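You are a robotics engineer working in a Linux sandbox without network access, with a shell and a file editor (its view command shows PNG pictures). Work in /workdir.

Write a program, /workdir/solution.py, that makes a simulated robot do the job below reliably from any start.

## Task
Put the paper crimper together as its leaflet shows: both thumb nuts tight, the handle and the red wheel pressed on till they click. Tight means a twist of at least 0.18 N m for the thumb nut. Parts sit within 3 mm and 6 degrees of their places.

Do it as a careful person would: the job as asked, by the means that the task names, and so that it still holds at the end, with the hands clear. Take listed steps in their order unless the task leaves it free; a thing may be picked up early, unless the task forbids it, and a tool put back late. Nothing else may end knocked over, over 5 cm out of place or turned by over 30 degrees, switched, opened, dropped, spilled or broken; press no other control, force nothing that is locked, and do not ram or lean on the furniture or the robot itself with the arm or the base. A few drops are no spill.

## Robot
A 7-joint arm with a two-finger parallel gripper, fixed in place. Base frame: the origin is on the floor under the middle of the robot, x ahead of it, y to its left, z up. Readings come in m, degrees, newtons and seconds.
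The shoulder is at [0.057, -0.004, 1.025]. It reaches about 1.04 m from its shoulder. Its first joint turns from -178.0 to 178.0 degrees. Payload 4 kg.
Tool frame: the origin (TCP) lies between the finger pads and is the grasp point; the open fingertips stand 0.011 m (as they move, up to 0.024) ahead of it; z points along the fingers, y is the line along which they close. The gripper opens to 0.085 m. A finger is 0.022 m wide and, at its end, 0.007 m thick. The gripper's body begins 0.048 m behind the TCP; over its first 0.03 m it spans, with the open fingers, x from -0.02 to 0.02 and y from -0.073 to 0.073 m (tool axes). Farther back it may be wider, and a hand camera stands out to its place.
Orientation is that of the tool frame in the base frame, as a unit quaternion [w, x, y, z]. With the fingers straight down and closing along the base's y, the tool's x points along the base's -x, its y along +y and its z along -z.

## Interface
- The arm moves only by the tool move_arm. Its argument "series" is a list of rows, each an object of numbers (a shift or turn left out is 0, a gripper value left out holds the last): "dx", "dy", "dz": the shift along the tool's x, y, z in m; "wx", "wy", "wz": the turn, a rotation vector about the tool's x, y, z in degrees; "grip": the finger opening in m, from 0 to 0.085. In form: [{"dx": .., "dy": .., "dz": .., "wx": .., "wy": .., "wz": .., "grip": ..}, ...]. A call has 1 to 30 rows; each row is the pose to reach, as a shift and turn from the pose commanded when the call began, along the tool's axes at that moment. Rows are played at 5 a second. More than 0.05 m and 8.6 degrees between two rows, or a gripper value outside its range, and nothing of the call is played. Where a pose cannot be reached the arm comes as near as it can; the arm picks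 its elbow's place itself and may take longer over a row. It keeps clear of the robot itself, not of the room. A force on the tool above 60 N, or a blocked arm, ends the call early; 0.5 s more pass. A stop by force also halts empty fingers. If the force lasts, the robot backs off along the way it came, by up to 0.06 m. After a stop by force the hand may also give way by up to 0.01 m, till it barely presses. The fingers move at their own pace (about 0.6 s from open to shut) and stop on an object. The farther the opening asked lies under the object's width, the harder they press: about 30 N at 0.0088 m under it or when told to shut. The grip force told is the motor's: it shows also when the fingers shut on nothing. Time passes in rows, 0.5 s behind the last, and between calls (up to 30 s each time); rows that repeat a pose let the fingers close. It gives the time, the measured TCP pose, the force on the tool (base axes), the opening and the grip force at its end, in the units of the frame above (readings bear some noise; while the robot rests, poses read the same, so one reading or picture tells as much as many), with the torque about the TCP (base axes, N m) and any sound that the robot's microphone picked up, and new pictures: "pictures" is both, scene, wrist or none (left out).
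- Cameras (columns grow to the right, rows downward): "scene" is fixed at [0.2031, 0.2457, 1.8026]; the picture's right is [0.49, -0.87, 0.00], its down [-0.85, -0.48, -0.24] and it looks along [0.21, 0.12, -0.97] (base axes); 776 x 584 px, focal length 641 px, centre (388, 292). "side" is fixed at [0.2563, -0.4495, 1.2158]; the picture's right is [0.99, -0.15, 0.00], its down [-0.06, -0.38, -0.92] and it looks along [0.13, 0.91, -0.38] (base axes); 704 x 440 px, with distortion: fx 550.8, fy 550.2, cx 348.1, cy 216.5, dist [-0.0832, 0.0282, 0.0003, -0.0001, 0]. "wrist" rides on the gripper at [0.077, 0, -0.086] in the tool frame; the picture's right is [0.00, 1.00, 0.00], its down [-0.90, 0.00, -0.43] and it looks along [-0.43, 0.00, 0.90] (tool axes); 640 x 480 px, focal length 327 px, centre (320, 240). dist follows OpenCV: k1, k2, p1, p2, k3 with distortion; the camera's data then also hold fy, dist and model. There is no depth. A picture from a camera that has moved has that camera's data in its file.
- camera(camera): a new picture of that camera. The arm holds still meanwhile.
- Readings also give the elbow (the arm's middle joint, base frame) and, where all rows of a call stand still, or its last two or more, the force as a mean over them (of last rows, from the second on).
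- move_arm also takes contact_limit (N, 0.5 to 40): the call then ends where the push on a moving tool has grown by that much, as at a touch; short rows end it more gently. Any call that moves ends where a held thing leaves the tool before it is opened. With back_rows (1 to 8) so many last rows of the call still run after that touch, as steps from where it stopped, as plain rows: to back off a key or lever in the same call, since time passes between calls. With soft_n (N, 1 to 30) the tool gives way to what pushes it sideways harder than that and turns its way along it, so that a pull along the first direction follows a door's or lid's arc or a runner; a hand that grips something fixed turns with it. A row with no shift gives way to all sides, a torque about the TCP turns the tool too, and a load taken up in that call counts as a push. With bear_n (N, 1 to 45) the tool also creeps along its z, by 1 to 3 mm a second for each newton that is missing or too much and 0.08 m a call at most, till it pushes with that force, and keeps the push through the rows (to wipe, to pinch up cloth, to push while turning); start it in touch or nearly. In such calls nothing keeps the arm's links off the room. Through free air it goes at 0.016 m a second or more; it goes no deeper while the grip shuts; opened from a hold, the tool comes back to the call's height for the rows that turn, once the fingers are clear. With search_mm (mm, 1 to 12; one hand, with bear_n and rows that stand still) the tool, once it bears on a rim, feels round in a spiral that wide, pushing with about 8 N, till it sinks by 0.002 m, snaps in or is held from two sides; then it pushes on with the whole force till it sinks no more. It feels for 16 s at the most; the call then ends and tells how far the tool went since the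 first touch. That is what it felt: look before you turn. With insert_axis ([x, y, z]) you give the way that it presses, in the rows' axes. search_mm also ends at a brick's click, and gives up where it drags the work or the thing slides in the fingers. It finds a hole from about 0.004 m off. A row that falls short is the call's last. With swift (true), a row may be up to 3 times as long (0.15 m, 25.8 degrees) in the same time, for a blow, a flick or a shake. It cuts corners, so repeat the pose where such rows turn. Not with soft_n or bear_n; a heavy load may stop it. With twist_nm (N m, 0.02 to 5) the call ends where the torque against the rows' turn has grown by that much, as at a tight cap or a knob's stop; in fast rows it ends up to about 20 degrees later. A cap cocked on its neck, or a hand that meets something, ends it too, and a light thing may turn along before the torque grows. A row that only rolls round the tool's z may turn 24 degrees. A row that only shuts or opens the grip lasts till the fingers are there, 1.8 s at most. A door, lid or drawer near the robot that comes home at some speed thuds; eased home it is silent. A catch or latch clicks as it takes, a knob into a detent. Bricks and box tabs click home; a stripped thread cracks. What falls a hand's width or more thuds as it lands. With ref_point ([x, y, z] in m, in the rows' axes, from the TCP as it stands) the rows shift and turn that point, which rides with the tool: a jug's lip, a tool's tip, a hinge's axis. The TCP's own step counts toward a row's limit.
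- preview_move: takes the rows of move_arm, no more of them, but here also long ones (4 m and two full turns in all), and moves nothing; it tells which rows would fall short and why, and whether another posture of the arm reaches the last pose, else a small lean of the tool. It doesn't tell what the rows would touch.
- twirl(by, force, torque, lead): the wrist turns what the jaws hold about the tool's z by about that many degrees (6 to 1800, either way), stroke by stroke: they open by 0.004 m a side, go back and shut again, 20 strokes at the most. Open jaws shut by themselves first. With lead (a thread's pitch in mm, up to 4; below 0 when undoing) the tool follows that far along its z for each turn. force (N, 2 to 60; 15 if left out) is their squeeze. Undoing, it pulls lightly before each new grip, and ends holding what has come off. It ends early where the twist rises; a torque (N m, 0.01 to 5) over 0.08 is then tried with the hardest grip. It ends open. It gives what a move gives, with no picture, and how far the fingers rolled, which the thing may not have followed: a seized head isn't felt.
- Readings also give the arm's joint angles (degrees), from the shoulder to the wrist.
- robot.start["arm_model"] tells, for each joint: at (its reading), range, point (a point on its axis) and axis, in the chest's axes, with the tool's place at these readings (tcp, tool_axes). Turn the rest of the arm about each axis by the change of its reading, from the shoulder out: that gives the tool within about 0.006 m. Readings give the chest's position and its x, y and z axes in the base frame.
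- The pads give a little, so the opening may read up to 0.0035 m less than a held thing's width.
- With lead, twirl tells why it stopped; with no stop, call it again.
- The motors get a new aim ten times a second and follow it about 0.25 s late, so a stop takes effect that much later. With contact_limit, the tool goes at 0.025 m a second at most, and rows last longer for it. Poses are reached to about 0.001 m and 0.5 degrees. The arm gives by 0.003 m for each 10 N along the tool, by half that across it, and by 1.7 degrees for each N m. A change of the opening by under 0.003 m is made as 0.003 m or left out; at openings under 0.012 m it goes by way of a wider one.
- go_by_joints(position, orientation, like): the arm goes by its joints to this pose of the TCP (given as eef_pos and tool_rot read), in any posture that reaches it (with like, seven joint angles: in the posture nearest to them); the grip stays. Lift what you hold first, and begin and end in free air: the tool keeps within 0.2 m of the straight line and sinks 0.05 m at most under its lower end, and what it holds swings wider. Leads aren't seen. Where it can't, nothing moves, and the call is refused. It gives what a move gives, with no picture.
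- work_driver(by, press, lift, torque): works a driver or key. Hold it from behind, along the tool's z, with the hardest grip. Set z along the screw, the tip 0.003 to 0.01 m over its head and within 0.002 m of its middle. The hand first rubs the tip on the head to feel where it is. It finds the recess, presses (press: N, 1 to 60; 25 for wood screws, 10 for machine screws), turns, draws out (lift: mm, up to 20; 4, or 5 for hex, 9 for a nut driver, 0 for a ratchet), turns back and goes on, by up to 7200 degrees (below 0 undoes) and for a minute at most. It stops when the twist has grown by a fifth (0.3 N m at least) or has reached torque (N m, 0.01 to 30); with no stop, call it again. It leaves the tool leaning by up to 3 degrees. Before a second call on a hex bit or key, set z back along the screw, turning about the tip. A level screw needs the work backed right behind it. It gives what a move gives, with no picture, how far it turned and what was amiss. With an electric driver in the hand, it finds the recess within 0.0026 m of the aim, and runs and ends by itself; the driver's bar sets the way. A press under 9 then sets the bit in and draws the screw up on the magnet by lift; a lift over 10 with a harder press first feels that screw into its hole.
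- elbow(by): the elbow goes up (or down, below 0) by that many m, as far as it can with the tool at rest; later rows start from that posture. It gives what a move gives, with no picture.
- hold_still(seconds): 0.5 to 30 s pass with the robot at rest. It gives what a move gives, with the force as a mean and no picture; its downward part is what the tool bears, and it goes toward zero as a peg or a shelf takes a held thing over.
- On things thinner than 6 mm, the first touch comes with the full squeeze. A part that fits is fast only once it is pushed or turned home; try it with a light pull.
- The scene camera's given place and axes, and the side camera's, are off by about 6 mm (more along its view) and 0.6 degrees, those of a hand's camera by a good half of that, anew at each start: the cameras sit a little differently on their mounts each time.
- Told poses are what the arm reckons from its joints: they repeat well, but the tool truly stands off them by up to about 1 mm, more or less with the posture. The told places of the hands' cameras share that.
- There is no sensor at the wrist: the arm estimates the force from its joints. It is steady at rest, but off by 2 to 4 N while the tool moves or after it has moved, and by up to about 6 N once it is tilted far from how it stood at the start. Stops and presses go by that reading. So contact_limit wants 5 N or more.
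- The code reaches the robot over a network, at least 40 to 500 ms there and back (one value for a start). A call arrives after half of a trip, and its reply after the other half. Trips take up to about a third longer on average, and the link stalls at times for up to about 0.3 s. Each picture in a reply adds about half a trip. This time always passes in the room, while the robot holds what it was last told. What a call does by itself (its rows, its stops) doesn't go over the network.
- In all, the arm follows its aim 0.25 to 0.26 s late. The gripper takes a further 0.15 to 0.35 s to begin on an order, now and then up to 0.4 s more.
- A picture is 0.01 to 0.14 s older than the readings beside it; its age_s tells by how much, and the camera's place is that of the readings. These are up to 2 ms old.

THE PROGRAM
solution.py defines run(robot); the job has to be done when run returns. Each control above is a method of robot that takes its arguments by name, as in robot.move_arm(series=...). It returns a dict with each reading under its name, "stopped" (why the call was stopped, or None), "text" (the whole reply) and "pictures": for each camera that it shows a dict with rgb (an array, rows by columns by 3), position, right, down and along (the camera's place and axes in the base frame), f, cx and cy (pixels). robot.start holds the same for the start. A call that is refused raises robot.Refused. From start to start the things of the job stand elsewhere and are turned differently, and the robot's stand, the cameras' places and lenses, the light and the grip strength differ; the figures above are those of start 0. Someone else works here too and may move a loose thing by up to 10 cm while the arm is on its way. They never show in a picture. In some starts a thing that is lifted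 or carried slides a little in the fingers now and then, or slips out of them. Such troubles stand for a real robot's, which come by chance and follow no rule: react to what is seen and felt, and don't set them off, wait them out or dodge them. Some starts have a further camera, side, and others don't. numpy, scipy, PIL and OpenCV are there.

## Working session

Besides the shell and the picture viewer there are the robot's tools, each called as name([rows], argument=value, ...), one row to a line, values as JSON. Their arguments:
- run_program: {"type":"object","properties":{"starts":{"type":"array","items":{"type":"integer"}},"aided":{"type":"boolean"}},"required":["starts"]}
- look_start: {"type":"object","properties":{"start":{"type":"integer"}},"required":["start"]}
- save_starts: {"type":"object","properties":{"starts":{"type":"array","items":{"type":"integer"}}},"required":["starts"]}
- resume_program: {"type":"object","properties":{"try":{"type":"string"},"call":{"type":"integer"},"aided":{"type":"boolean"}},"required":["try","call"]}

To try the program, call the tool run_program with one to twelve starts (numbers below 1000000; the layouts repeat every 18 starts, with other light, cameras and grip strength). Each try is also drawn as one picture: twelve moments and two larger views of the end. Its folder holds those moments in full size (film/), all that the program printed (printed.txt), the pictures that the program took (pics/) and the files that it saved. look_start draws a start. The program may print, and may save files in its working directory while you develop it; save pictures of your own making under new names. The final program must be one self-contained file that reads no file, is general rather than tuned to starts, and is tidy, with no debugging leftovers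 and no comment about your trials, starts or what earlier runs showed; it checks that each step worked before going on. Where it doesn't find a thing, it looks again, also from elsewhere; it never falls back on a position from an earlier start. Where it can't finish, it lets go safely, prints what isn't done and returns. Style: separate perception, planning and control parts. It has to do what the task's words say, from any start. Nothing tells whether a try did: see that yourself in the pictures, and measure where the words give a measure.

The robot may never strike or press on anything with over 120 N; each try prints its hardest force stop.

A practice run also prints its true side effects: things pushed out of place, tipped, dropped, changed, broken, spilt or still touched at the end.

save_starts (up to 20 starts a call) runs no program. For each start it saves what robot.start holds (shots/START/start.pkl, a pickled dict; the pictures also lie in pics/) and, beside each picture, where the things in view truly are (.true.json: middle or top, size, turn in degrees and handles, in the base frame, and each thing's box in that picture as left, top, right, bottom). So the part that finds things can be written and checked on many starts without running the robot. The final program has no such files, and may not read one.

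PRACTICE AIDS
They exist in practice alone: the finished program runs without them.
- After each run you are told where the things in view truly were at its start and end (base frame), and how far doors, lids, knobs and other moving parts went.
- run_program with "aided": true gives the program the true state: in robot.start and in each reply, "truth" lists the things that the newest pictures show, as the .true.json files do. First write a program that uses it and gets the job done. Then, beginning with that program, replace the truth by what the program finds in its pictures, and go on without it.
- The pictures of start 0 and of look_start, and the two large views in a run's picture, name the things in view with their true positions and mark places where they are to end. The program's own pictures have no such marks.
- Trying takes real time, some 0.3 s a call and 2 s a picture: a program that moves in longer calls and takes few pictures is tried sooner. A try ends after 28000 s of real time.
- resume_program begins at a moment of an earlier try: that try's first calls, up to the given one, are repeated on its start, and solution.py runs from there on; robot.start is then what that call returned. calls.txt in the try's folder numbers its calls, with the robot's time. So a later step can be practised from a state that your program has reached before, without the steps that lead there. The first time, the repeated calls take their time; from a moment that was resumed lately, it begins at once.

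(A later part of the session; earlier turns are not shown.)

```bash
cd /workdir && cat p/3_perception.py
```

```text
# ======================================================================================================================
# Perception
# ======================================================================================================================

class View:
    """A picture with its camera. For the wrist camera it also knows the tool's pose and the fingers' gap."""

    def __init__(self, picture, mount=None, gap=None, shift=(0, 0, 0)):
        rgb = picture["rgb"]
        self.f, self.middle = picture["f"], np.array([picture["cx"], picture["cy"]]) - 0.5
        if picture.get("dist") is not None:
            lens = np.array([[self.f, 0, self.middle[0]], [0, picture.get("fy", self.f), self.middle[1]], [0, 0, 1]])
            pinhole = lens.copy()
            pinhole[1, 1] = self.f
            rgb = cv2.undistort(rgb, lens, np.array(picture["dist"], float), None, pinhole)
        self.image = cv2.GaussianBlur(rgb.astype(np.float32), (0, 0), 0.6)
        self.size = np.array(rgb.shape[1::-1])
        axes = np.array([picture["right"], picture["down"], picture["along"]]).T
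        self.camera = Pose(np.add(picture["position"], shift), Rotation.from_matrix(axes).as_matrix())
        self.tool, self.hand, self.layers = None, [], {}
        if mount is not None:
            self.tool = self.camera @ CAMERA_MOUNT.inv()
            self.camera = self.tool @ mount
            self.hand = [(shape, self.tool) for shape in hand_shapes(round(gap / MM))[:2]]

    def project(self, points):
        q = self.camera.inv() @ points
        return q[..., :2] / np.maximum(q[..., 2:], 1e-3) * self.f + self.middle

    def frames(self, points, border=6):
        """Which of the points fall inside the picture."""
        pixels = self.project(points)
        ahead = (points - self.camera.p) @ self.camera.R[:, 2] > 0.04
        return ahead & (pixels > border).all(-1) & (pixels < self.size - border).all(-1)

    def sees(self, points, others=()):
        """Which of the points are in the picture and hidden neither by the hand nor by the other things."""
        seen = self.frames(points)
        for shape, pose in self.hand + [(thing.kind.shape, thing.pose) for thing in others]:
            if seen.any() and self.may_hide(shape, pose, points):
                local = pose.inv()
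                seen[seen] = ~shape.hides(local @ self.camera.p, local @ points[seen])
        return seen

    def may_hide(self, shape, pose, points):
        sight, to_shape = unit(points - self.camera.p), pose @ shape.centre - self.camera.p
        return np.linalg.norm(np.cross(sight, to_shape), axis=1).min() < shape.radius

    def pixel_size(self, point):
        return float((point - self.camera.p) @ self.camera.R[:, 2]) / self.f

    def layer(self, name):
        """A map of how much each pixel has a colour (0 to 1), or the picture's structure tensor."""
        if not self.layers:
            self.layers = colour_layers(self.image)
            gx, gy = (cv2.Sobel(self.image, cv2.CV_32F, *order, scale=1 / 8) for order in ((1, 0), (0, 1)))
            self.layers["tensor"] = np.dstack([(gx * gx).sum(2), 2 * (gx * gy).sum(2), (gy * gy).sum(2)])
            self.layers["clear"] = np.ones(self.image.shape[:2], np.float32)
            for shape, pose in self.hand:
                self.layers["clear"] *= 1 - cv2.dilate(self.silhouette(shape, pose), np.ones((7, 7)))
        return self.layers[name]

    def silhouette(self, shape, pose):
        mask = np.zeros(self.image.shape[:2], np.uint8)
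        for solid in shape.solids:
            pixels = np.clip(self.project(pose @ solid.corners), -4000, 4000)
            cv2.fillConvexPoly(mask, cv2.convexHull(np.round(pixels * 16).astype(np.int32)), 1, shift=4)
        return mask


def sample(layer, pixels):
    pixels = np.atleast_3d(pixels.astype(np.float32)) if pixels.ndim == 3 else pixels[None].astype(np.float32)
    return cv2.remap(layer, pixels, None, cv2.INTER_LINEAR)


def colour_layers(image):
    """Rates each pixel for each of the kit's colours, by chroma and by brightness against the bench and trays."""
    r, g, b = np.moveaxis(np.log(image + 8), 2, 0)
    redness, blueness, bright = r - g, b - g, image.max(2)
    blue = ramp(blueness, 0.1, 0.17) * ramp(-redness, -0.05, 0.03)
    plain = (1 - ramp(np.abs(blueness), 0.12, 0.2)) * (1 - ramp(np.abs(redness), 0.16, 0.24))
    ground = (bright > 80) & (bright < 235) & (redness < -0.02) & ((plain > 0.5) | (blue > 0.5))
    light = bright / (np.median(bright[ground]) if ground.sum() > 500 else 160)
    grain = np.sqrt(np.maximum(cv2.blur(light * light, (5, 5)) - cv2.blur(light, (5, 5)) ** 2, 0))
    grey = plain * ramp(light, 0.35, 0.5)
    layers = {"blue": blue * ramp(light, 0.25, 0.35),
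              "teal": ramp(-redness, 0.15, 0.26) * ramp(-blueness, -0.15, -0.08) * ramp(blueness, -0.4, -0.3),
              "gold": ramp(-blueness, 0.25, 0.5) * ramp(-redness, -0.7, -0.5),
              "red": ramp(redness, 0.3, 0.55) * ramp(blueness, -0.4, -0.25),
              "black": ramp(-light, -0.62, -0.48) * ramp(-blueness, -0.3, -0.2) * ramp(blueness, -0.4, -0.25)
              * (1 - ramp(np.abs(redness), 0.2, 0.3)),
              "white": grey * (0.5 + 0.5 * ramp(light, 1.08, 1.22)),
              "steel": plain * (0.5 + 0.5 * ramp(grain, 0.04, 0.1))}
    return {name: layer.astype(np.float32) for name, layer in layers.items()}


class Outline:
    """The edge points of a shape at a pose that a view shows, with their pixels and outward normals there."""

    def __init__(self, shape, pose, view, others=(), hidden_by_hand=True):
        eye = pose.inv() @ view.camera.p
        points, tangents, outward, silhouette = shape.outline(eye)
        self.facing = len(points)
        seen = view.sees(pose @ points, others) if hidden_by_hand else view.frames(pose @ points)
        points, tangents, outward = points[seen], tangents[seen], outward[seen]
        beyond = eye + (points + 1.2 * MM * outward - eye) * 3
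        self.outer = silhouette[seen] & ~shape.hides(eye, beyond)
        self.points = pose @ points
        self.pixels = view.project(self.points)
        along = unit(view.project(pose @ (points + 1e-4 * tangents)) - self.pixels)
        normals = along[:, ::-1] * (1, -1)
        outwards = view.project(pose @ (points + 1e-4 * outward)) - self.pixels
        self.normals = normals * np.where((normals * outwards).sum(1) < 0, -1, 1)[:, None]

    def __len__(self):
        return len(self.points)

    @property
    def scant(self):
        return len(self) < max(20, 0.15 * self.facing) or self.outer.sum() < 8

    def weights(self):
        """Weights that sum to one and favour the rarer directions, so that a long thing's ends count too."""
        bins = (np.arctan2(self.normals[:, 1], self.normals[:, 0]) % np.pi * 12 / np.pi).astype(int) % 12
        crowd = ndimage.convolve1d(np.bincount(bins, minlength=12), [1, 2, 3, 2, 1], mode="wrap")
        weights = (1 + self.outer) / (crowd[bins] + 0.1 * crowd.max()) ** 0.8
        return weights / weights.sum()

    def match(self, view, reach):
        """For each point, how many pixels outward the picture's edge lies, and how far it is to be trusted."""
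        steps = np.arange(-reach - 1, reach + 1.01, 0.5)
        ray = self.pixels[:, None] + steps[:, None] * self.normals[:, None]
        along = (self.normals[:, ::-1] * (1, -1))[:, None]
        profile = sum(sample(view.image, ray + k * along) for k in (-1.2, 0, 1.2)) / 3
        slope, steps = np.linalg.norm(profile[:, 2:] - profile[:, :-2], axis=2), steps[1:-1]
        inner = slope[:, 1:-1]
        merit = inner * (inner >= slope[:, :-2]) * (inner > slope[:, 2:]) * np.exp(-0.8 * (steps[1:-1] / reach) ** 2)
        rows, best = np.arange(len(self)), merit.argmax(1) + 1
        before, peak, after = (slope[rows, best + k] for k in (-1, 0, 1))
        offsets = steps[best] + np.clip(0.25 * (before - after) / np.minimum(before - 2 * peak + after, -1e-6), -1, 1)
        return offsets, ramp(peak, 3, 13) * (merit.max(1) > 0)

    def support(self, view):
        """For each point, how well the picture bears it out, from 0 to 1."""
        offsets, trust = self.match(view, 2)
        slack = max(1, 0.5 * MM / view.pixel_size(self.points.mean(0)))
        return np.sqrt(trust) * ramp(-np.abs(offsets), -1.6 * slack, -0.7 * slack)

    def jacobian(self, view, origin):
        """How far each point moves outward, in pixels, for a nudge of the shape about an origin."""
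        q = view.camera.inv() @ self.points
        slopes = np.c_[self.normals, -(self.normals * q[:, :2]).sum(1) / q[:, 2]] * (view.f / q[:, 2:])
        slopes = slopes @ view.camera.R.T
        return np.c_[slopes, np.cross(self.points - origin, slopes)]


def stiffness(shift_mm, turn_degrees, axes=LEVEL, pivot=(0, 0, 0)):
    """The weight of a belief about a pose that is good to so many mm and degrees along the given axes, at a pivot
    that lies so far from the pose's origin."""
    weight = np.zeros((6, 6))
    weight[:3, :3] = axes @ np.diag((np.array(shift_mm, float) * MM) ** -2) @ axes.T
    weight[3:, 3:] = axes @ np.diag(np.radians(turn_degrees) ** -2) @ axes.T
    lever = np.eye(6)
    lever[:3, 3:] = np.cross(np.eye(3), pivot).T
    return lever.T @ weight @ lever


def robust_step(groups, weight, offset, reach):
    """The step that best meets groups of edge equations (jacobian, offsets, trust) and a belief that it is -offset."""
    step = np.zeros(len(offset))
    for _ in range(6):
        normal, pull = weight.copy(), -weight @ offset
        for jacobian, offsets, trust in groups:
            w = trust / (1 + ((offsets - jacobian @ step) / max(0.6, reach / 4)) ** 2) ** 2
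            w *= 4 * min(1, 100 / len(w))
            normal += (jacobian * w[:, None]).T @ jacobian
            pull += (jacobian * w[:, None]).T @ offsets
        step = np.linalg.solve(normal, pull)
    return step


def fit(shape, start, views, belief, others=(), reaches=(4, 3, 2, 2), prior=None):
    """Moves a shape from a pose till its edges lie on those in the views. belief ties it to the prior pose.
    The silhouette may lie a fraction of a pixel too far out or in, all round."""
    pose, prior, weight = start, prior or start, block_diag(belief, 0.4 ** -2)
    for reach in reaches:
        outlines = [(Outline(shape, pose, view, others), view) for view in views]
        groups = [(np.c_[o.jacobian(view, pose.p), o.outer], *o.match(view, reach)) for o, view in outlines if len(o) > 10]
        pose = pose.nudged(robust_step(groups, weight, np.r_[pose.offset_from(prior), 0], reach)[:6])
    return pose


def rate(kind, pose, view, others=()):
    """How well a view bears out a thing at a pose, from 0 to 1: by its edges and by its colour."""
    outline = Outline(kind.shape, pose, view, others)
    if outline.scant:
        return 0.0
    inset = max(1.5, 1.5 * MM / view.pixel_size(pose.p))
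    pixels, normals = outline.pixels[outline.outer], outline.normals[outline.outer]
    inside = np.maximum(*(sample(view.layer(kind.colour), pixels - k * inset * normals) for k in (1, 2))).mean()
    return float(outline.weights() @ outline.support(view) * ramp(inside, 0.05, 0.5))


def evidence(kind, pose, views, others):
    """How many more of a thing's edge points the views bear out than chance would."""
    outlines = [(Outline(kind.shape, pose, view, others), view) for view in views]
    return sum((outline.support(view) - 0.35).sum() for outline, view in outlines if not outline.scant)


def right_way_round(kind, pose, views, others):
    """The pose or its lookalike, whichever the views show more of; in doubt, the one that is the right way up."""
    poses = [pose] if kind.lookalike is None else [pose, pose @ kind.lookalike]
    return max(poses, key=lambda p: evidence(kind, p, views, others) + 4 * p.R[2, 2] * (kind.axis is None))


def best_shift(kind, pose, view, shifts, others=()):
    """Of the shifts of a thing from a pose, the one that suits the view best: its score and the shifted pose."""
    outline = Outline(kind.shape, pose, view, others)
    if outline.scant:
        return -1.0, pose
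    some = slice(None, None, 1 + len(outline) // 200)
    normals, outer, weights = outline.normals[some], outline.outer[some], outline.weights()[some]
    pixels = view.project(outline.points[some] + shifts[:, None])
    squares = np.c_[normals[:, 0] ** 2, normals.prod(1), normals[:, 1] ** 2]
    slope = np.sqrt(np.maximum((sample(view.layer("tensor"), pixels) * squares).sum(2), 0))
    score = np.average(slope / (slope + 6), axis=1, weights=weights)
    if outer.any():
        colour, inset = view.layer(kind.colour), max(2, 1.5 * MM / view.pixel_size(pose.p))
        inside, outside = (sample(colour, pixels[:, outer] + k * inset * normals[outer]) for k in (-1, 1))
        score += 0.7 * np.average(inside - outside, axis=1, weights=weights[outer])
    return float(score.max()), pose.shifted(shifts[score.argmax()])


def grid(a, b, step):
    """Shifts on a square grid that reaches as far as two vectors do, to either side."""
    along, across = (np.arange(-n, n + 1)[:, None] * step * unit(v) for v in (a, b) for n in [int(np.linalg.norm(v) / step)])
    return (along[:, None] + across).reshape(-1, 3)


def plan_view(view, layer, height, middle, radius, cell):
    """A layer as it would look from straight above if all lay at one height, and which of its cells are seen."""
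    steps = np.arange(-int(radius / cell), int(radius / cell) + 1) * cell
    points = np.dstack([*np.meshgrid(middle[0] + steps, middle[1] + steps), np.full((len(steps),) * 2, height)])
    pixels = np.clip(view.project(points), -10, 4000)
    return points, sample(view.layer(layer), pixels), sample(view.layer("clear"), pixels) * view.frames(points, 1)


@lru_cache(maxsize=None)
def footprints(kind, rest_index, cell):
    """For each yaw, a resting thing's footprint and a band round it, as masks that sum to one."""
    half = int((kind.shape.radius + 12 * MM) / cell) + 2
    band = np.ones((2 * int(max(3 * MM, 0.07 * kind.shape.radius) / cell + 1) + 1,) * 2, np.uint8)
    prints, rest = [], kind.rests[rest_index]
    for yaw in kind.yaws(rest, 6 if kind.long else 15):
        pose = kind.resting(rest, yaw, np.zeros(3), 0)
        inside = np.zeros((2 * half + 1,) * 2, np.uint8)
        for solid in kind.shape.solids:
            corners = np.round(((pose @ solid.corners)[:, :2] / cell + half) * 16).astype(np.int32)
            cv2.fillConvexPoly(inside, cv2.convexHull(corners), 1, shift=4)
        around = cv2.dilate(inside, band, iterations=2) - cv2.dilate(inside, band if band.size > 9 else None)
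        prints.append((yaw, inside.astype(np.float32) / inside.sum(), around.astype(np.float32) / around.sum()))
    return prints


def likely_places(kind, rest_index, view, middle, radius, floor, count):
    """Places (with a yaw and a score) where a patch of the kind's colour has about its footprint."""
    cell = max(1.5 * MM, kind.shape.radius / 35)
< truncated lines 269-311 >
...radius, floors, others=(), count=1, rests=1, least=0.45):
    """The things of a kind that a view shows round a place, lying in one of its first so many rests, best first.
    floors(place) gives the heights that a thing may lie on there."""
    found = []
    for index, rest in enumerate(kind.rests[:rests]):
        for place, yaw, _ in likely_places(kind, index, view, middle, radius, floors(middle)[0], count + 2):
            for floor in floors(place):
                merit, thing = settle(kind, rest, place, yaw, floor, view, others)
                if thing and thing.quality > least:
                    found.append((merit - 0.1 * (index >= kind.usual), thing))
    kept = []
    for _, thing in sorted(found, key=lambda f: -f[0]):
        if not any(overlap(thing, other) for other in kept):
            kept.append(thing)
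    return kept[:count]


def patches(kind, views, middle, radius):
    """Patches of a kind's colour and size that two views show at any height: places and yaws, best first."""
    cell, found = max(1.5 * MM, kind.shape.radius / 35), []
    for view, floor in itertools.product(views, (BENCH, BENCH + 0.06)):
        for place, yaw, _ in likely_places(kind, 0, view, middle, radius, floor, 5):
            _, inside, around = next(print_ for print_ in footprints(kind, 0, cell) if print_[0] == yaw)
            ray = (place - view.camera.p) / (place[2] - view.camera.p[2])
            places = place + (np.arange(BENCH + 0.007, BENCH + 0.135, 0.003)[:, None] - place[2]) * ray
            scores = np.min([colour_share(kind, other, places, inside, cell) - colour_share(kind, other, places, around, cell)
                             for other in views], axis=0)
            found.append((scores.max(), places[scores.argmax()], yaw))
    kept = []
    for score, place, yaw in sorted(found, key=lambda f: -f[0]):
        if score > 0.12 and all(np.linalg.norm(place - other) > 0.02 for other, _ in kept):
            kept.append((place, yaw))
    return kept


def colour_share(kind, view, places, mask, cell):
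    """How much of a mask, laid level round each of the places, has the kind's colour in a view."""
    cells = (np.argwhere(mask > 0)[:, ::-1] - len(mask) // 2) * cell
    pixels = view.project(places[:, None] + np.c_[cells, np.zeros(len(cells))])
    return sample(view.layer(kind.colour), np.clip(pixels, -10, 4000)).mean(1)


ASKEW = stiffness((20, 20, 20), (15, 15, 15))
TILTS = [[LEVEL]] + [[turn(out, angle) for out, _ in ring(X, Y, count)] for angle, count in ((14, 6), (28, 8), (42, 10))]


def fit_askew(kind, start, views, others):
    """Fits a thing that may lie any way to several views."""
    pose = right_way_round(kind, fit(kind.shape, start, views, ASKEW, others, (6, 5, 4, 3, 2, 2)), views, others)
    return Thing(kind, pose, float(np.mean([rate(kind, pose, view, others) for view in views])), views)


def find_askew(kind, views, place, yaw, others):
    """The thing of a kind that two close views show at a place, however it lies there."""
    yaws = [yaw + k + t for k in (-10, -5, 0, 5, 10) for t in (0, 180)[:3 - len(kind.flips)]] if kind.long else None
    shifts = grid(X * max(0.011, 0.25 * kind.shape.radius), Y * 0.011, 1.1 * MM) @ turn(Z, yaw).T
    best = Thing(kind, Pose(), 0.0)
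    for tilts in TILTS:
        attitudes = [tilt @ turn(Z, y) @ rest for tilt in tilts for rest in kind.rests for y in yaws or kind.yaws(rest, 12)]
        for view, other in (views, views[::-1]):
            tried = [best_shift(kind, Pose(place - R @ kind.shape.centre, R), view, shifts, others) for R in attitudes]
            along = np.arange(-0.025, 0.025, MM)[:, None] * unit(place - view.camera.p)
            tried = [(score + again, pose) for score, start in sorted(tried, key=lambda t: -t[0])[:20]
                     for again, pose in [best_shift(kind, start, other, along, others)]]
            things = [fit_askew(kind, pose, views, others) for _, pose in sorted(tried, key=lambda t: -t[0])[:4]]
            best = max([best] + [thing for thing in things if thing.foot > BENCH - 3 * MM], key=lambda t: t.quality)
        if best.quality > 0.8:
            break
    return best


def overlap(a, b, margin=1.5 * MM):
    """Whether two things would fill the same space."""
    if np.linalg.norm(a.centre - b.centre) > a.kind.shape.radius + b.kind.shape.radius:
        return False
    small, large = sorted((a, b), key=lambda thing: thing.kind.shape.radius)
    points = (large.pose.inv() @ small.pose) @ small.kind.shape.skin(4 * MM)
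    return np.mean(large.kind.shape.distance(points) < margin) > 0.25


def find_frame(view, middle, radius):
    """The frame, known by its teal base and turned so that its red stripe is where the view shows it."""
    for frame in find(FRAME, view, middle, radius, lambda place: [BENCH], count=2, least=0.3):
        for flip in (LEVEL, turn(Z, 180)):
            pose = frame.pose @ Pose(R=flip)
            stripe = pose @ (np.array([(x, y, 12) for x in range(-24, 25, 6) for y in (-70, -66)]) * MM)
            if sample(view.layer("red"), view.project(stripe)).mean() > 0.35:
                return Thing(FRAME, pose, frame.quality)
    return None


def calibrate(frame, views, mount):
    """Fits the frame's pose and the camera's place on the hand together, to the frame's edges in views from
    several sides and to the open pads in them."""
    belief = np.zeros((12, 12))
    belief[:6, :6], belief[6:, 6:] = stiffness((30, 30, 3), (0.1, 0.1, 10)), stiffness((5, 5, 5), (0.6, 0.6, 0.6))
    prior = Pose(np.r_[frame.p[:2], BENCH], turn(Z, frame.yaw))
    for reach in (12, 9, 7, 5, 4, 4, 3, 2, 2):
        groups = []
        for view in views:
            view.camera = view.tool @ mount
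            to_tool = np.kron(np.eye(2), view.tool.R)
            for shape, pose in ((FRAME.shape, frame), (OPEN_PADS, view.tool))[:1 if reach > 3 else 2]:
                outline = Outline(shape, pose, view, hidden_by_hand=shape is FRAME.shape)
                if len(outline) > 30:
                    jacobian = np.c_[outline.jacobian(view, frame.p) * (shape is FRAME.shape),
                                     -outline.jacobian(view, view.camera.p) @ to_tool]
                    groups.append((jacobian, *outline.match(view, reach)))
        step = robust_step(groups, belief, np.r_[frame.offset_from(prior), mount.offset_from(CAMERA_MOUNT)], reach)
        frame, mount = frame.nudged(step[:6]), mount.nudged(step[6:])
    for view in views:
        view.camera = view.tool @ mount
    return frame, mount


class Load:
    """A part in the fingers, with its pose in the tool frame. The wrist camera follows how it slides from there."""

    def __init__(self, thing, grasp, width, view, others):
        self.kind, self.grasp, self.width = thing.kind, grasp, width
        pose, grip = view.tool.inv() @ thing.pose, grasp.grip
        closing = pose.R @ grip.closing
        R = swing(closing, Y * np.sign(closing[1])) @ pose.R
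        squared = Pose((pose @ grip.centre) * (1, 0, 1) - R @ grip.centre, R)
        self.pose, _ = self.measure(view, squared, (1, 0.15, 0.2), (0.3, 0.7, 0.3), others)
        self.image, self.quality = self.measure(view, self.pose, (2, 0.3, 2), (0.7, 3, 0.7), others)
        self.taken = self.image.inv() @ self.pose

    def measure(self, view, start, shift_mm, turn_degrees, others):
        """The pose, in the tool frame, that fits a view best near a start, and how well it does."""
        start = view.tool @ start
        belief = stiffness(shift_mm, turn_degrees, view.tool.R, start.R @ self.grasp.grip.centre)
        pose = fit(self.kind.shape, start, [view], belief, others, (6, 4, 3, 2, 2))
        return view.tool.inv() @ self.kind.nearest_twin(pose, start), rate(self.kind, pose, view, others)

    def slides(self, view, others):
        """The likeliest poses that it may have slid and swung to between the pads."""
        shifts = (grid(0.016 * X, 0.012 * Z, 0.7 * MM) + 0.004 * Z) @ view.tool.R.T
        pivot = Pose(self.image @ self.grasp.grip.centre)
        swung = [view.tool @ pivot @ Pose(R=turn(Y, angle)) @ pivot.inv() @ self.image for angle in range(-44, 45, 4)]
        tried = sorted((best_shift(self.kind, pose, view, shifts, others) for pose in swung), key=lambda t: -t[0])
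        return [view.tool.inv() @ pose for _, pose in tried[:4]]

    def track(self, view, others):
        """Follows it in a view, if another pose suits that clearly better; tells whether it was seen well."""
        still = rate(self.kind, view.tool @ self.image, view, others)
        starts = [self.image] + (self.slides(view, others) if still < 0.85 * self.quality else [])
        image, quality = max((self.measure(view, start, (2, 0.3, 2), (0.7, 4, 0.7), others) for start in starts),
                             key=lambda fitted: fitted[1] - 10 * self.kind.misfit(fitted[0], self.image))
        slid = quality > max(still + 0.15, 0.8 * self.quality)
        log("load", self.kind.name, (self.pose @ self.grasp.grip.centre - self.grasp.hand.inv() @ self.grasp.grip.centre) * 1e3, "SLID" if slid else "slide", (image @ self.grasp.grip.centre - self.image @ self.grasp.grip.centre) * 1e3, np.degrees(image.offset_from(self.image)[3:]), "q", np.array([self.quality, still, quality]))
        if slid:
            self.image, self.pose = image, image @ self.taken
        return slid or still > 0.5 * self.quality


class Scene:
    """What is known to be where."""

    def __init__(self):
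        self.frame, self.anchor, self.trays, self.loose, self.seated = None, None, [], [], []

    def mounted(self):
        return [Thing(seat.kind, self.frame.pose @ seat.pose) for seat in self.seated]

    def things(self, but=None):
        return [thing for thing in [self.frame] + self.trays + self.loose + self.mounted() if thing is not but]

    def leaflet(self):
        return Thing(LEAFLET, self.frame.pose @ LEAFLET_STAND)

    def to_mount(self, kind):
        return sum(seat.kind is kind and seat not in self.seated for seat in SEATS)

    def missing(self, kind, sure=0.0):
        return self.to_mount(kind) - sum(thing.kind is kind and thing.quality > sure for thing in self.loose)

    def floors(self, kind, place):
        """The heights that a thing of a kind may rest on at a place, the likeliest first."""
        if (np.abs(self.frame.pose.inv() @ place)[:2] < FRAME.shape.solids[0].half[:2]).all():
            return [BENCH + FRAME.shape.solids[0].corners[:, 2].max(), BENCH]
        for tray in self.trays:
            inset = (tray.kind.shape.solids[0].half - np.abs(tray.pose.inv() @ place))[:2].min()
            if inset > -8 * MM:
                return [BENCH + TRAY_RIM] * (kind is BRIDGE) + [BENCH + TRAY_FLOOR] + [BENCH] * int(inset < 8 * MM)
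        return [BENCH] + [BENCH + TRAY_FLOOR] * (len(self.trays) < len(TRAYS))

    def fits_in(self, thing):
        """Whether a thing has room beside the frame, what is mounted on it, and the leaflet."""
        return not any(overlap(thing, other, -MM) for other in [self.frame, self.leaflet()] + self.mounted())

    def search(self, kind, view, middle, radius, count, rests):
        fixed = [self.frame] + self.mounted()
        return list(filter(self.fits_in, find(kind, view, middle, radius, partial(self.floors, kind), fixed, count, rests)))

    def note(self, thing):
        """Enters a loose thing in place of those that it overlaps; of each kind only the best seen are kept."""
        kept = sorted([other for other in self.loose if not overlap(thing, other)] + [thing], key=lambda t: -t.quality)
        self.loose = []
        for other in kept:
            if self.missing(other.kind) > 0:
                self.loose.append(other)

    def survey(self, view, middle):
        """Adds the trays and loose parts that a view shows round a place."""
        for kind in TRAYS:
            self.trays += find(kind, view, middle, 0.14, lambda place: [BENCH], [self.frame], least=0.35)
        trays, self.trays = sorted(self.trays, key=lambda tray: -tray.quality), []
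        for tray in trays:
            if all(tray.kind is not other.kind and np.linalg.norm(tray.centre - other.centre) > 0.2 for other in self.trays):
                self.trays.append(tray)
        for kind in filter(self.to_mount, PARTS):
            for thing in self.search(kind, view, middle, 0.25, self.to_mount(kind), kind.usual):
                if all(thing.quality > other.quality for other in self.loose if overlap(thing, other)):
                    self.note(thing)

    def confirm(self, thing, view):
        """A loose thing as a close view shows it, or None when it isn't there."""
        self.loose.remove(thing)
        if thing.views:
            seen = fit_askew(thing.kind, thing.pose, thing.views + [view], self.things())
            found = [seen] * (rate(seen.kind, seen.pose, view, self.things()) > 0.45)
        else:
            found = self.search(thing.kind, view, thing.centre, 0.03, 1, len(thing.kind.rests))
        for seen in found:
            self.note(seen)
        return next(iter(found), None)

    def strays(self, kind, views, middle):
        """The patches of a kind's colour round a place that no known part accounts for."""
        alike = [thing for thing in self.loose + self.mounted() if thing.kind.colour == kind.colour]
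        return [(place, yaw) for place, yaw in patches(kind, views, middle, 0.18)
                if (self.leaflet().pose.inv() @ place)[1] < 0.03
                and all(thing.kind.shape.distance(thing.pose.inv() @ place[None])[0] > 5 * MM for thing in alike)]

    def place_frame(self, pose):
        self.anchor = Pose(np.r_[pose.p[:2], BENCH], turn(Z, pose.yaw))
        self.frame = Thing(FRAME, self.anchor)

    def track_frame(self, view, others=()):
        """Fits the frame anew to a close view; tells how well the view bears it out."""
        others = self.mounted() + list(others)
        belief = stiffness((1, 1, 0.5), (0.1, 0.1, 0.25))
        pose = fit(FRAME.shape, self.frame.pose, [view], belief, others, (5, 3, 2, 2), self.anchor)
        self.frame = Thing(FRAME, pose, rate(FRAME, pose, view, others))
        return self.frame.quality

    def at_seat(self, seat, view):
        """The part that a view shows at a seat or on its way into it."""
        kind, frame, others = seat.kind, self.frame.pose, self.things()
        shifts = -np.arange(0, seat.travel + 2 * MM, 0.7 * MM)[:, None] * (frame.R @ seat.way)
        attitudes = [LEVEL] + [turn(Z, 180)] * (kind is FLUTED)
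        starts = [frame @ seat.pose] + [best_shift(kind, frame @ seat.pose @ Pose(R=R), view, shifts, others)[1] for R in attitudes]
        belief = stiffness((0.7, 0.7, 2), (1.5, 1.5, 1.5), frame.R @ swing(Z, -seat.way))
        poses = [fit(kind.shape, start, [view], belief, others) for start in starts]
        things = [Thing(kind, pose, rate(kind, pose, view, others)) for pose in poses]
        return max(things, key=lambda thing: thing.quality + 0.1 * (thing is things[0]))
```

```bash
cd /workdir && sed -n 262,315p p/3_perception.py; cat p/4_planning.py
```

```text
        prints.append((yaw, inside.astype(np.float32) / inside.sum(), around.astype(np.float32) / around.sum()))
    return prints


def likely_places(kind, rest_index, view, middle, radius, floor, count):
    """Places (with a yaw and a score) where a patch of the kind's colour has about its footprint."""
    cell = max(1.5 * MM, kind.shape.radius / 35)
    lying = Thing(kind, kind.resting(kind.rests[rest_index], 0, middle, floor))
    height = floor + min(lying.centre[2] - floor, 0.012 if kind is FRAME else 0.02)
    points, colour, seen = plan_view(view, kind.colour, height, middle, radius + kind.shape.radius, cell)
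    best, best_yaw = np.zeros_like(colour), np.zeros_like(colour)
    for yaw, inside, around in footprints(kind, rest_index, cell):
        share, within, band_share, outside = (cv2.filter2D(layer, -1, mask, borderType=cv2.BORDER_CONSTANT)
                                              for mask in (inside, around) for layer in (seen, colour * seen))
        score = (within / np.maximum(share, 0.7) - outside / np.maximum(band_share, 0.5))
        best_yaw[score > best] = yaw
        best = np.maximum(best, score)
    best[np.linalg.norm(points[..., :2] - middle[:2], axis=2) > radius] = 0
    places = []
    while len(places) < count and best.max() > 0.17:
        at = np.unravel_index(best.argmax(), best.shape)
        places.append((points[at], float(best_yaw[at]), float(best[at])))
        best[np.linalg.norm(points - points[at], axis=2) < min(0.7 * kind.shape.radius, 0.035)] = 0
    return places


LYING = stiffness((20, 20, 0.4), (0.15, 0.15, 20))


def settle(kind, rest, place, yaw, floor, view, others):
    """Searches and fits a resting thing near a place. Gives its merit and the thing, or None."""
    pixel = view.pixel_size(place)
    yaws, reach = kind.yaws(rest, 10), max(7 * MM, 5 * pixel)
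    if kind.long:
        turns = (0, 90, 180, 270) if kind.shape.radius > 0.12 else (0, 180)
        yaws = [yaw + k + t for k in (-4, -2, 0, 2, 4) for t in turns if t <= yaws[-1]]
    shifts = grid(X * max(reach, 0.024 * (kind.axis is X)), Y * reach, max(1.3 * pixel, 0.8 * MM))
    tried = [best_shift(kind, kind.resting(rest, y, place, floor), view, shifts @ turn(Z, y).T, others) for y in yaws]
    tried.sort(key=lambda t: -t[0])
    rivals = [tried[0]] + [t for t in tried if t[1].distance(tried[0][1])[1] > 45][:1]
    fitted = []
    for score, start in rivals:
        if score > 0.25:
            pose = right_way_round(kind, fit(kind.shape, start, [view], LYING, others, (4, 3, 2)), [view], others)
            thing = Thing(kind, pose, rate(kind, pose, view, others))
            fitted.append((thing.quality + best_shift(kind, pose, view, np.zeros((1, 3)), others)[0], thing))
    return max(fitted, key=lambda f: f[0], default=(0, None))


def find(kind, view, middle, radius, floors, others=(), count=1, rests=1, least=0.45):
    """The things of a kind that a view shows round a place, lying in one of its first so many rests, best first.
    floors(place) gives the heights that a thing may lie on there."""
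    found = []
    for index, rest in enumerate(kind.rests[:rests]):

# ======================================================================================================================
# Planning
# ======================================================================================================================

SHOULDER = np.array([0.06, 0, 1.025])
UPPER_ARM, FOREARM, WRIST_TO_TCP = 0.4208, 0.3144, 0.3095
REACH = 0.727
REGRIP_COST = 2.5
FINGERS_DOWN = turn(Y, 180)


def joint_angles(tool):
    """The joints' angles for a tool pose, with the elbow upright."""
    wrist = tool.p - WRIST_TO_TCP * tool.R[:, 2] - SHOULDER
    span = min(np.linalg.norm(wrist), REACH)
    base = np.arctan2(wrist[1], wrist[0])
    elbow = np.arccos(np.clip((span ** 2 - UPPER_ARM ** 2 - FOREARM ** 2) / (2 * UPPER_ARM * FOREARM), -1, 1))
    shoulder = (np.arctan2(np.hypot(*wrist[:2]), wrist[2])
                - np.arctan2(FOREARM * np.sin(elbow), UPPER_ARM + FOREARM * np.cos(elbow)))
    cb, sb, cp, sp = np.cos(base), np.sin(base), np.cos(shoulder + elbow), np.sin(shoulder + elbow)
    rest = np.array([[cb * cp, sb * cp, -sp], [-sb, cb, 0], [cb * sp, sb * sp, cp]]) @ tool.R
    return np.degrees([base, shoulder, 0, elbow, -np.arctan2(rest[1, 2], rest[0, 2]),
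                       np.arccos(np.clip(rest[2, 2], -1, 1)), -np.arctan2(-rest[2, 1], rest[2, 0])])


def attitude(q):
    """The tool's rotation at these joint angles."""
    return turn(Z, q[0]) @ turn(Y, q[1] + q[3]) @ turn(Z, -q[4]) @ turn(Y, q[5]) @ turn(Z, 180 - q[6])


def stretch(tool):
    return np.linalg.norm(tool.p - WRIST_TO_TCP * tool.R[:, 2] - SHOULDER)


def lean(tool):
    return np.degrees(np.arccos(np.clip(-tool.R[2, 2], -1, 1)))


def strain(tool):
    """How awkward a pose is for the arm: 0 when it is easy, infinite when it is beyond it."""
    if lean(tool) > 67 or stretch(tool) > REACH:
        return np.inf
    q = np.abs(joint_angles(tool))
    if q[3] > 141 or not 12 < q[5] < 111 or q[4] > 120 or q[6] > 166:
        return np.inf
    return (2 * ramp(stretch(tool), 0.69, REACH) + ramp(q[3], 122, 141) + 2 * ramp(-q[5], -28, -10) + ramp(q[5], 100, 111)
            + 3 * ramp(q[4], 70, 120) + 1.5 * ramp(q[6], 125, 166) + 0.2 * q[6] / 180)


def within_reach(tool):
    """The pose, drawn in toward the shoulder as far as the arm's length asks."""
    wrist = tool.p - WRIST_TO_TCP * tool.R[:, 2] - SHOULDER
    excess = np.hypot(*wrist[:2]) - np.sqrt(max((REACH + 2 * MM) ** 2 - wrist[2] ** 2, 0.01))
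    return tool.shifted(-max(excess, 0) * unit(wrist * (1, 1, 0)))


class Obstacles:
    """The things that the hand has to keep clear of, as points on their surfaces."""
    CELL = 0.005

    def __init__(self, scene, but=None):
        things = scene.things(but) + [scene.leaflet()] if scene.frame else []
        spacings = [(12 if thing.kind is LEAFLET else 5 if thing.kind in TRAYS else 3) * MM for thing in things]
        self.clouds = [SHOULDER[None]] + [t.pose @ t.kind.shape.skin(spacing) for t, spacing in zip(things, spacings)]
        self.middles = np.array([(cloud.min(0) + cloud.max(0)) / 2 for cloud in self.clouds])
        self.radii = np.array([np.linalg.norm(np.ptp(cloud, axis=0)) / 2 for cloud in self.clouds])

    def plus(self, thing):
        """These obstacles and one more."""
        more = copy.copy(self)
        more.clouds = self.clouds + [thing.pose @ thing.kind.shape.skin(3 * MM)]
        more.middles, more.radii = np.vstack([self.middles, thing.centre]), np.r_[self.radii, thing.kind.shape.radius]
        return more

    def clearance(self, shape, pose, enough):
        """How far a shape at a pose stays from the obstacles and the bench; no more than enough is told."""
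        corners = pose @ shape.corners
        low, high = corners.min(0) - enough, corners.max(0) + enough
        gaps = np.linalg.norm(self.middles - np.clip(self.middles, low, high), axis=1)
        least = min(enough, corners[:, 2].min() - BENCH)
        for index in np.flatnonzero(gaps < self.radii):
            cloud = self.clouds[index]
            near = cloud[((cloud > low) & (cloud < high)).all(1)]
            if len(near):
                least = min(least, shape.distance(pose.inv() @ near).min())
        return least

    def crowding(self, tool, gap):
        """How cramped the hand is at a pose: 0 with room to spare, infinite when it might touch."""
        cost = 0
        for shape, (least, enough) in zip(hand_shapes(round(gap / MM)), ((1.2, 3), (2.5, 6), (6, 15))):
            room = self.clearance(shape, tool, enough * MM) / MM
            if room < least:
                return np.inf
            cost += ramp(-room, -enough, -least)
        return cost

    def heights(self, margin):
        """A map of the highest point within a margin of each cell, over 2.4 m round the robot."""
        points = np.vstack(self.clouds)
        tops = np.full((480, 480), BENCH, np.float32)
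        np.maximum.at(tops, self.cells(points), points[:, 2])
        return cv2.dilate(tops, np.ones((2 * int(margin / self.CELL) + 1,) * 2, np.uint8))

    def cells(self, points):
        return tuple(np.clip(np.round(points[:, :2] / self.CELL).astype(int) + 240, 0, 479).T)


def route(start, roll, goal, obstacles, gap, load=None):
    """Waypoints from one pose to another, over the obstacles, with the wrist turning as its joints allow. roll is
    the last joint's angle at the start, and load the held thing, in the tool frame."""
    points = np.vstack([shape.skin(0.012) for shape in hand_shapes(round(gap / MM))]
                       + ([load.pose @ load.kind.shape.skin(0.008)] if load else []))
    tops, steps = obstacles.heights(0.02), np.linspace(0, 1, 31)
    first, last = joint_angles(start), joint_angles(goal)
    first[6] += 360 * round((roll - first[6]) / 360)
    poses = [Pose(start.p + t * (goal.p - start.p), attitude(first + t * (last - first))) for t in steps]
    poses[0], poses[-1] = start, goal
    lift = np.zeros(len(steps))
    for _ in range(2):
        lifted = [within_reach(pose.shifted(up * Z)) @ points for pose, up in zip(poses, lift)]
        lift = roof(np.maximum(lift + [(tops[obstacles.cells(p)] - p[:, 2]).max() + 0.018 for p in lifted], 0))
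    return [start] + [within_reach(pose.shifted(up * Z)) for pose, up in zip(poses, lift)] + [goal]


def roof(values):
    """The lowest line over the values that has no dip."""
    top, at = values.copy(), np.arange(len(values))
    for i, j in itertools.combinations(at, 2):
        top[i:j + 1] = np.maximum(top[i:j + 1], np.interp(at[i:j + 1], (i, j), (values[i], values[j])))
    return top


def viewpoint(target, distance, roll, obstacles, heading=None):
    """An easy tool pose from which the wrist camera has a target clear of the fingers, along a heading if given."""
    options = []
    for yaw in range(0, 360, 15) if heading is None else heading + np.arange(-45, 46, 15):
        for tilt in (0, -15, 15, -30, 30):
            R = turn(Z, yaw) @ turn(Y, -tilt) @ FINGERS_DOWN
            pose = Pose(target - R @ (CAMERA_MOUNT @ (distance * (Z - 0.17 * Y))), R)
            detour = abs(joint_angles(pose)[6] - roll) / 120 if heading is None else abs(yaw - heading) / 20
            options.append((strain(pose) + abs(tilt) / 15 + detour, pose))
    for cost, pose in sorted(options, key=lambda option: option[0]):
        if cost < np.inf and obstacles.crowding(pose.shifted(-0.02 * Z), FULL_OPENING) < 1:
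            return pose
    return None


class Grasp:
    """How a part is moved: by which grip, with the tool where in the part's own frame, from which pose to which
    (each as the twin that suits the hand), and with what opening the fingers come up to it."""

    def __init__(self, grip, hand, source, target, back, gap, cost):
        self.grip, self.hand, self.source, self.target = grip, hand, source, target
        self.back, self.gap, self.cost, self.direct = back, gap, cost, True


def hand_poses(kind):
    """Every way to hold a part: the grip, the tool's pose in the part's frame, and a cost."""
    for grip in kind.grips:
        across = np.roll(grip.closing, 1)
        rolled_alike = kind.axis is not None and abs(kind.axis @ grip.closing) > 0.5
        for side, angle in itertools.product(SIDES, [0] if rolled_alike else range(0, 360, 15)):
            y, z = side * grip.closing, turn(grip.closing, angle) @ across
            for rank, bite in enumerate(grip.bites):
                hand = Pose(grip.centre + (bite - fingertip(grip.width)) * z, np.c_[np.cross(y, z), y, z])
                yield grip, hand, grip.cost + 0.5 * rank


class Station:
    """One end of a move: a part's pose there, what is round it, and where the hand comes from."""

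    def __init__(self, thing, obstacles, back, upright=False):
        self.kind, self.back, self.upright = thing.kind, back, upright
        self.obstacles = obstacles.plus(thing)
        self.twins = [thing.kind.turned(thing.pose, thing.pose.R @ twin) for twin in thing.kind.twins()]
        self.ups = np.array([twin.R[2] for twin in self.twins])
        self.steady = thing.kind.axis is None or abs(thing.pose.R[2] @ thing.kind.axis) > 0.9

    def options(self, hand):
        """The twins that the arm can serve with the hand placed so on the part, with their costs, easiest first."""
        options = []
        for index in np.flatnonzero(self.ups @ hand.R[:, 2] < (-0.995 if self.upright else -0.2)):
            tool = self.twins[index] @ hand
            cost = strain(tool) + 1.2 * (lean(tool) / 30) ** 1.5
            if cost < np.inf and strain(tool.shifted(self.back)) < np.inf:
                options.append((cost, self.twins[index]))
        return sorted(options, key=lambda option: option[0])

    def best(self, options, hand, grip, plays):
        """The cheapest of the options that leaves the hand room: its cost, its twin, and the fingers' opening."""
        best = (np.inf, None, None)
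        for (cost, twin), (rank, play) in itertools.product(options, enumerate(plays)):
            tool, gap = twin @ hand, min(grip.width + 2 * play, FULL_OPENING)
            cost += 0.4 * rank
            for back, opening in ((0, grip.width + 6 * MM), (0, gap), (0.3, gap), (0.6, gap), (1, gap)):
                if cost < best[0]:
                    cost += self.obstacles.crowding(tool.shifted(back * self.back), opening) * (0.5 if back == 0 else 0.1)
            if cost < best[0]:
                best = (cost, twin, gap)
        return best


def plan_grasp(source, target):
    """The best grasp that takes a part from one station to another, or None."""
    candidates = []
    for grip, hand, cost in hand_poses(source.kind):
        picks = source.options(hand)
        places = picks and target.options(hand)
        if places:
            candidates.append((cost + picks[0][0] + places[0][0], cost, grip, hand, picks, places))
    best = None
    for least, cost, grip, hand, picks, places in sorted(candidates, key=lambda candidate: candidate[0]):
        if best and least >= best.cost:
            break
        pick_cost, pick, gap = source.best(picks, hand, grip, (9 * MM, 5 * MM))
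        if pick_cost < np.inf:
            place_cost, place, _ = target.best(places, hand, grip, (4 * MM,))
            if cost + pick_cost + place_cost < (best.cost if best else np.inf):
                best = Grasp(grip, hand, pick, place, source.back, gap, cost + pick_cost + place_cost)
    return best


def loose_station(scene, thing):
    obstacles = Obstacles(scene, but=thing)
    top = obstacles.heights(0.01)[obstacles.cells(thing.pose @ thing.kind.shape.skin(0.008))].max()
    return Station(thing, obstacles, max(0.04, top + 0.015 - thing.foot) * Z)


def seat_station(scene, seat, leaving):
    frame = scene.frame.pose
    part = Thing(seat.kind, frame @ seat.pose.shifted(-seat.short * seat.way))
    back = -(seat.travel + 0.015) * frame.R @ seat.way
    return Station(part, Obstacles(scene, but=leaving), back, upright=seat.kind is NUT)


def spare_stations(scene, thing):
    """The ways to lay a part down for a new grip, at a clear and handy spot of the fittings tray or the bench."""
    kind, obstacles = thing.kind, Obstacles(scene, but=thing)
    spots = [(tray.pose @ shift, BENCH + TRAY_FLOOR) for tray in scene.trays if tray.kind is TRAYS[0]
             for shift in grid(0.1 * X, 0.1 * Y, 0.025)]
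    spots += [(scene.frame.pose @ (x, -0.125, 0), BENCH) for x in (-0.05, 0, 0.05)]
    tops = obstacles.heights(kind.shape.radius + 0.01), obstacles.heights(kind.shape.radius + 0.04)

    def drawback(spot):
        near, far = (top[obstacles.cells(spot[0][None])][0] - spot[1] > 3 * MM for top in tops)
        return 1.0 * near + 0.06 * far + 0.1 * (spot[1] == BENCH) + abs(np.hypot(*spot[0][:2]) - 0.55)

    place, floor = min(spots, key=drawback)
    return [Station(Thing(kind, kind.resting(rest, yaw, place, floor)), obstacles, 0.04 * Z)
            for rest in kind.rests for yaw in kind.yaws(rest, 45)]


def plan_move(scene, thing, seat, regrips):
    """The first grasp of the best way to bring a part to its seat: directly, or by way of one or two new grips."""
    source, goal = loose_station(scene, thing), seat_station(scene, seat, thing)
    best = plan_grasp(source, goal)
    if not regrips or best and best.cost < 2 * REGRIP_COST:
        return best
    stops, ahead = spare_stations(scene, thing), [(0, goal)]
    for usable in ([stop for stop in stops if stop.steady], stops):
        legs = [(plan_grasp(stop, station), cost, stop) for stop in usable for cost, station in ahead]
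        ahead = sorted(((cost + leg.cost + REGRIP_COST, stop) for leg, cost, stop in legs if leg), key=lambda a: a[0])
        for cost, stop in ahead:
            first = plan_grasp(source, stop) if not best or cost < best.cost else None
            if first and (not best or cost + first.cost < best.cost):
                best, first.cost, first.direct = first, cost + first.cost, False
        if best:
            break
        ahead = [(0, goal)] + ahead[:2]
    return best


def hover_pose(grasp, kind):
    """The pose over a grasp from which the wrist camera has the whole part in its picture."""
    for height in grasp.back[2] + 0.03 * np.arange(1, 5):
        tool = within_reach((grasp.source @ grasp.hand).shifted(height * Z))
        corners = ((tool @ CAMERA_MOUNT).inv() @ grasp.source) @ kind.shape.corners
        if (np.abs(corners[:, :2]) < corners[:, 2:] * (0.88, 0.63)).all():
            break
    return tool
```

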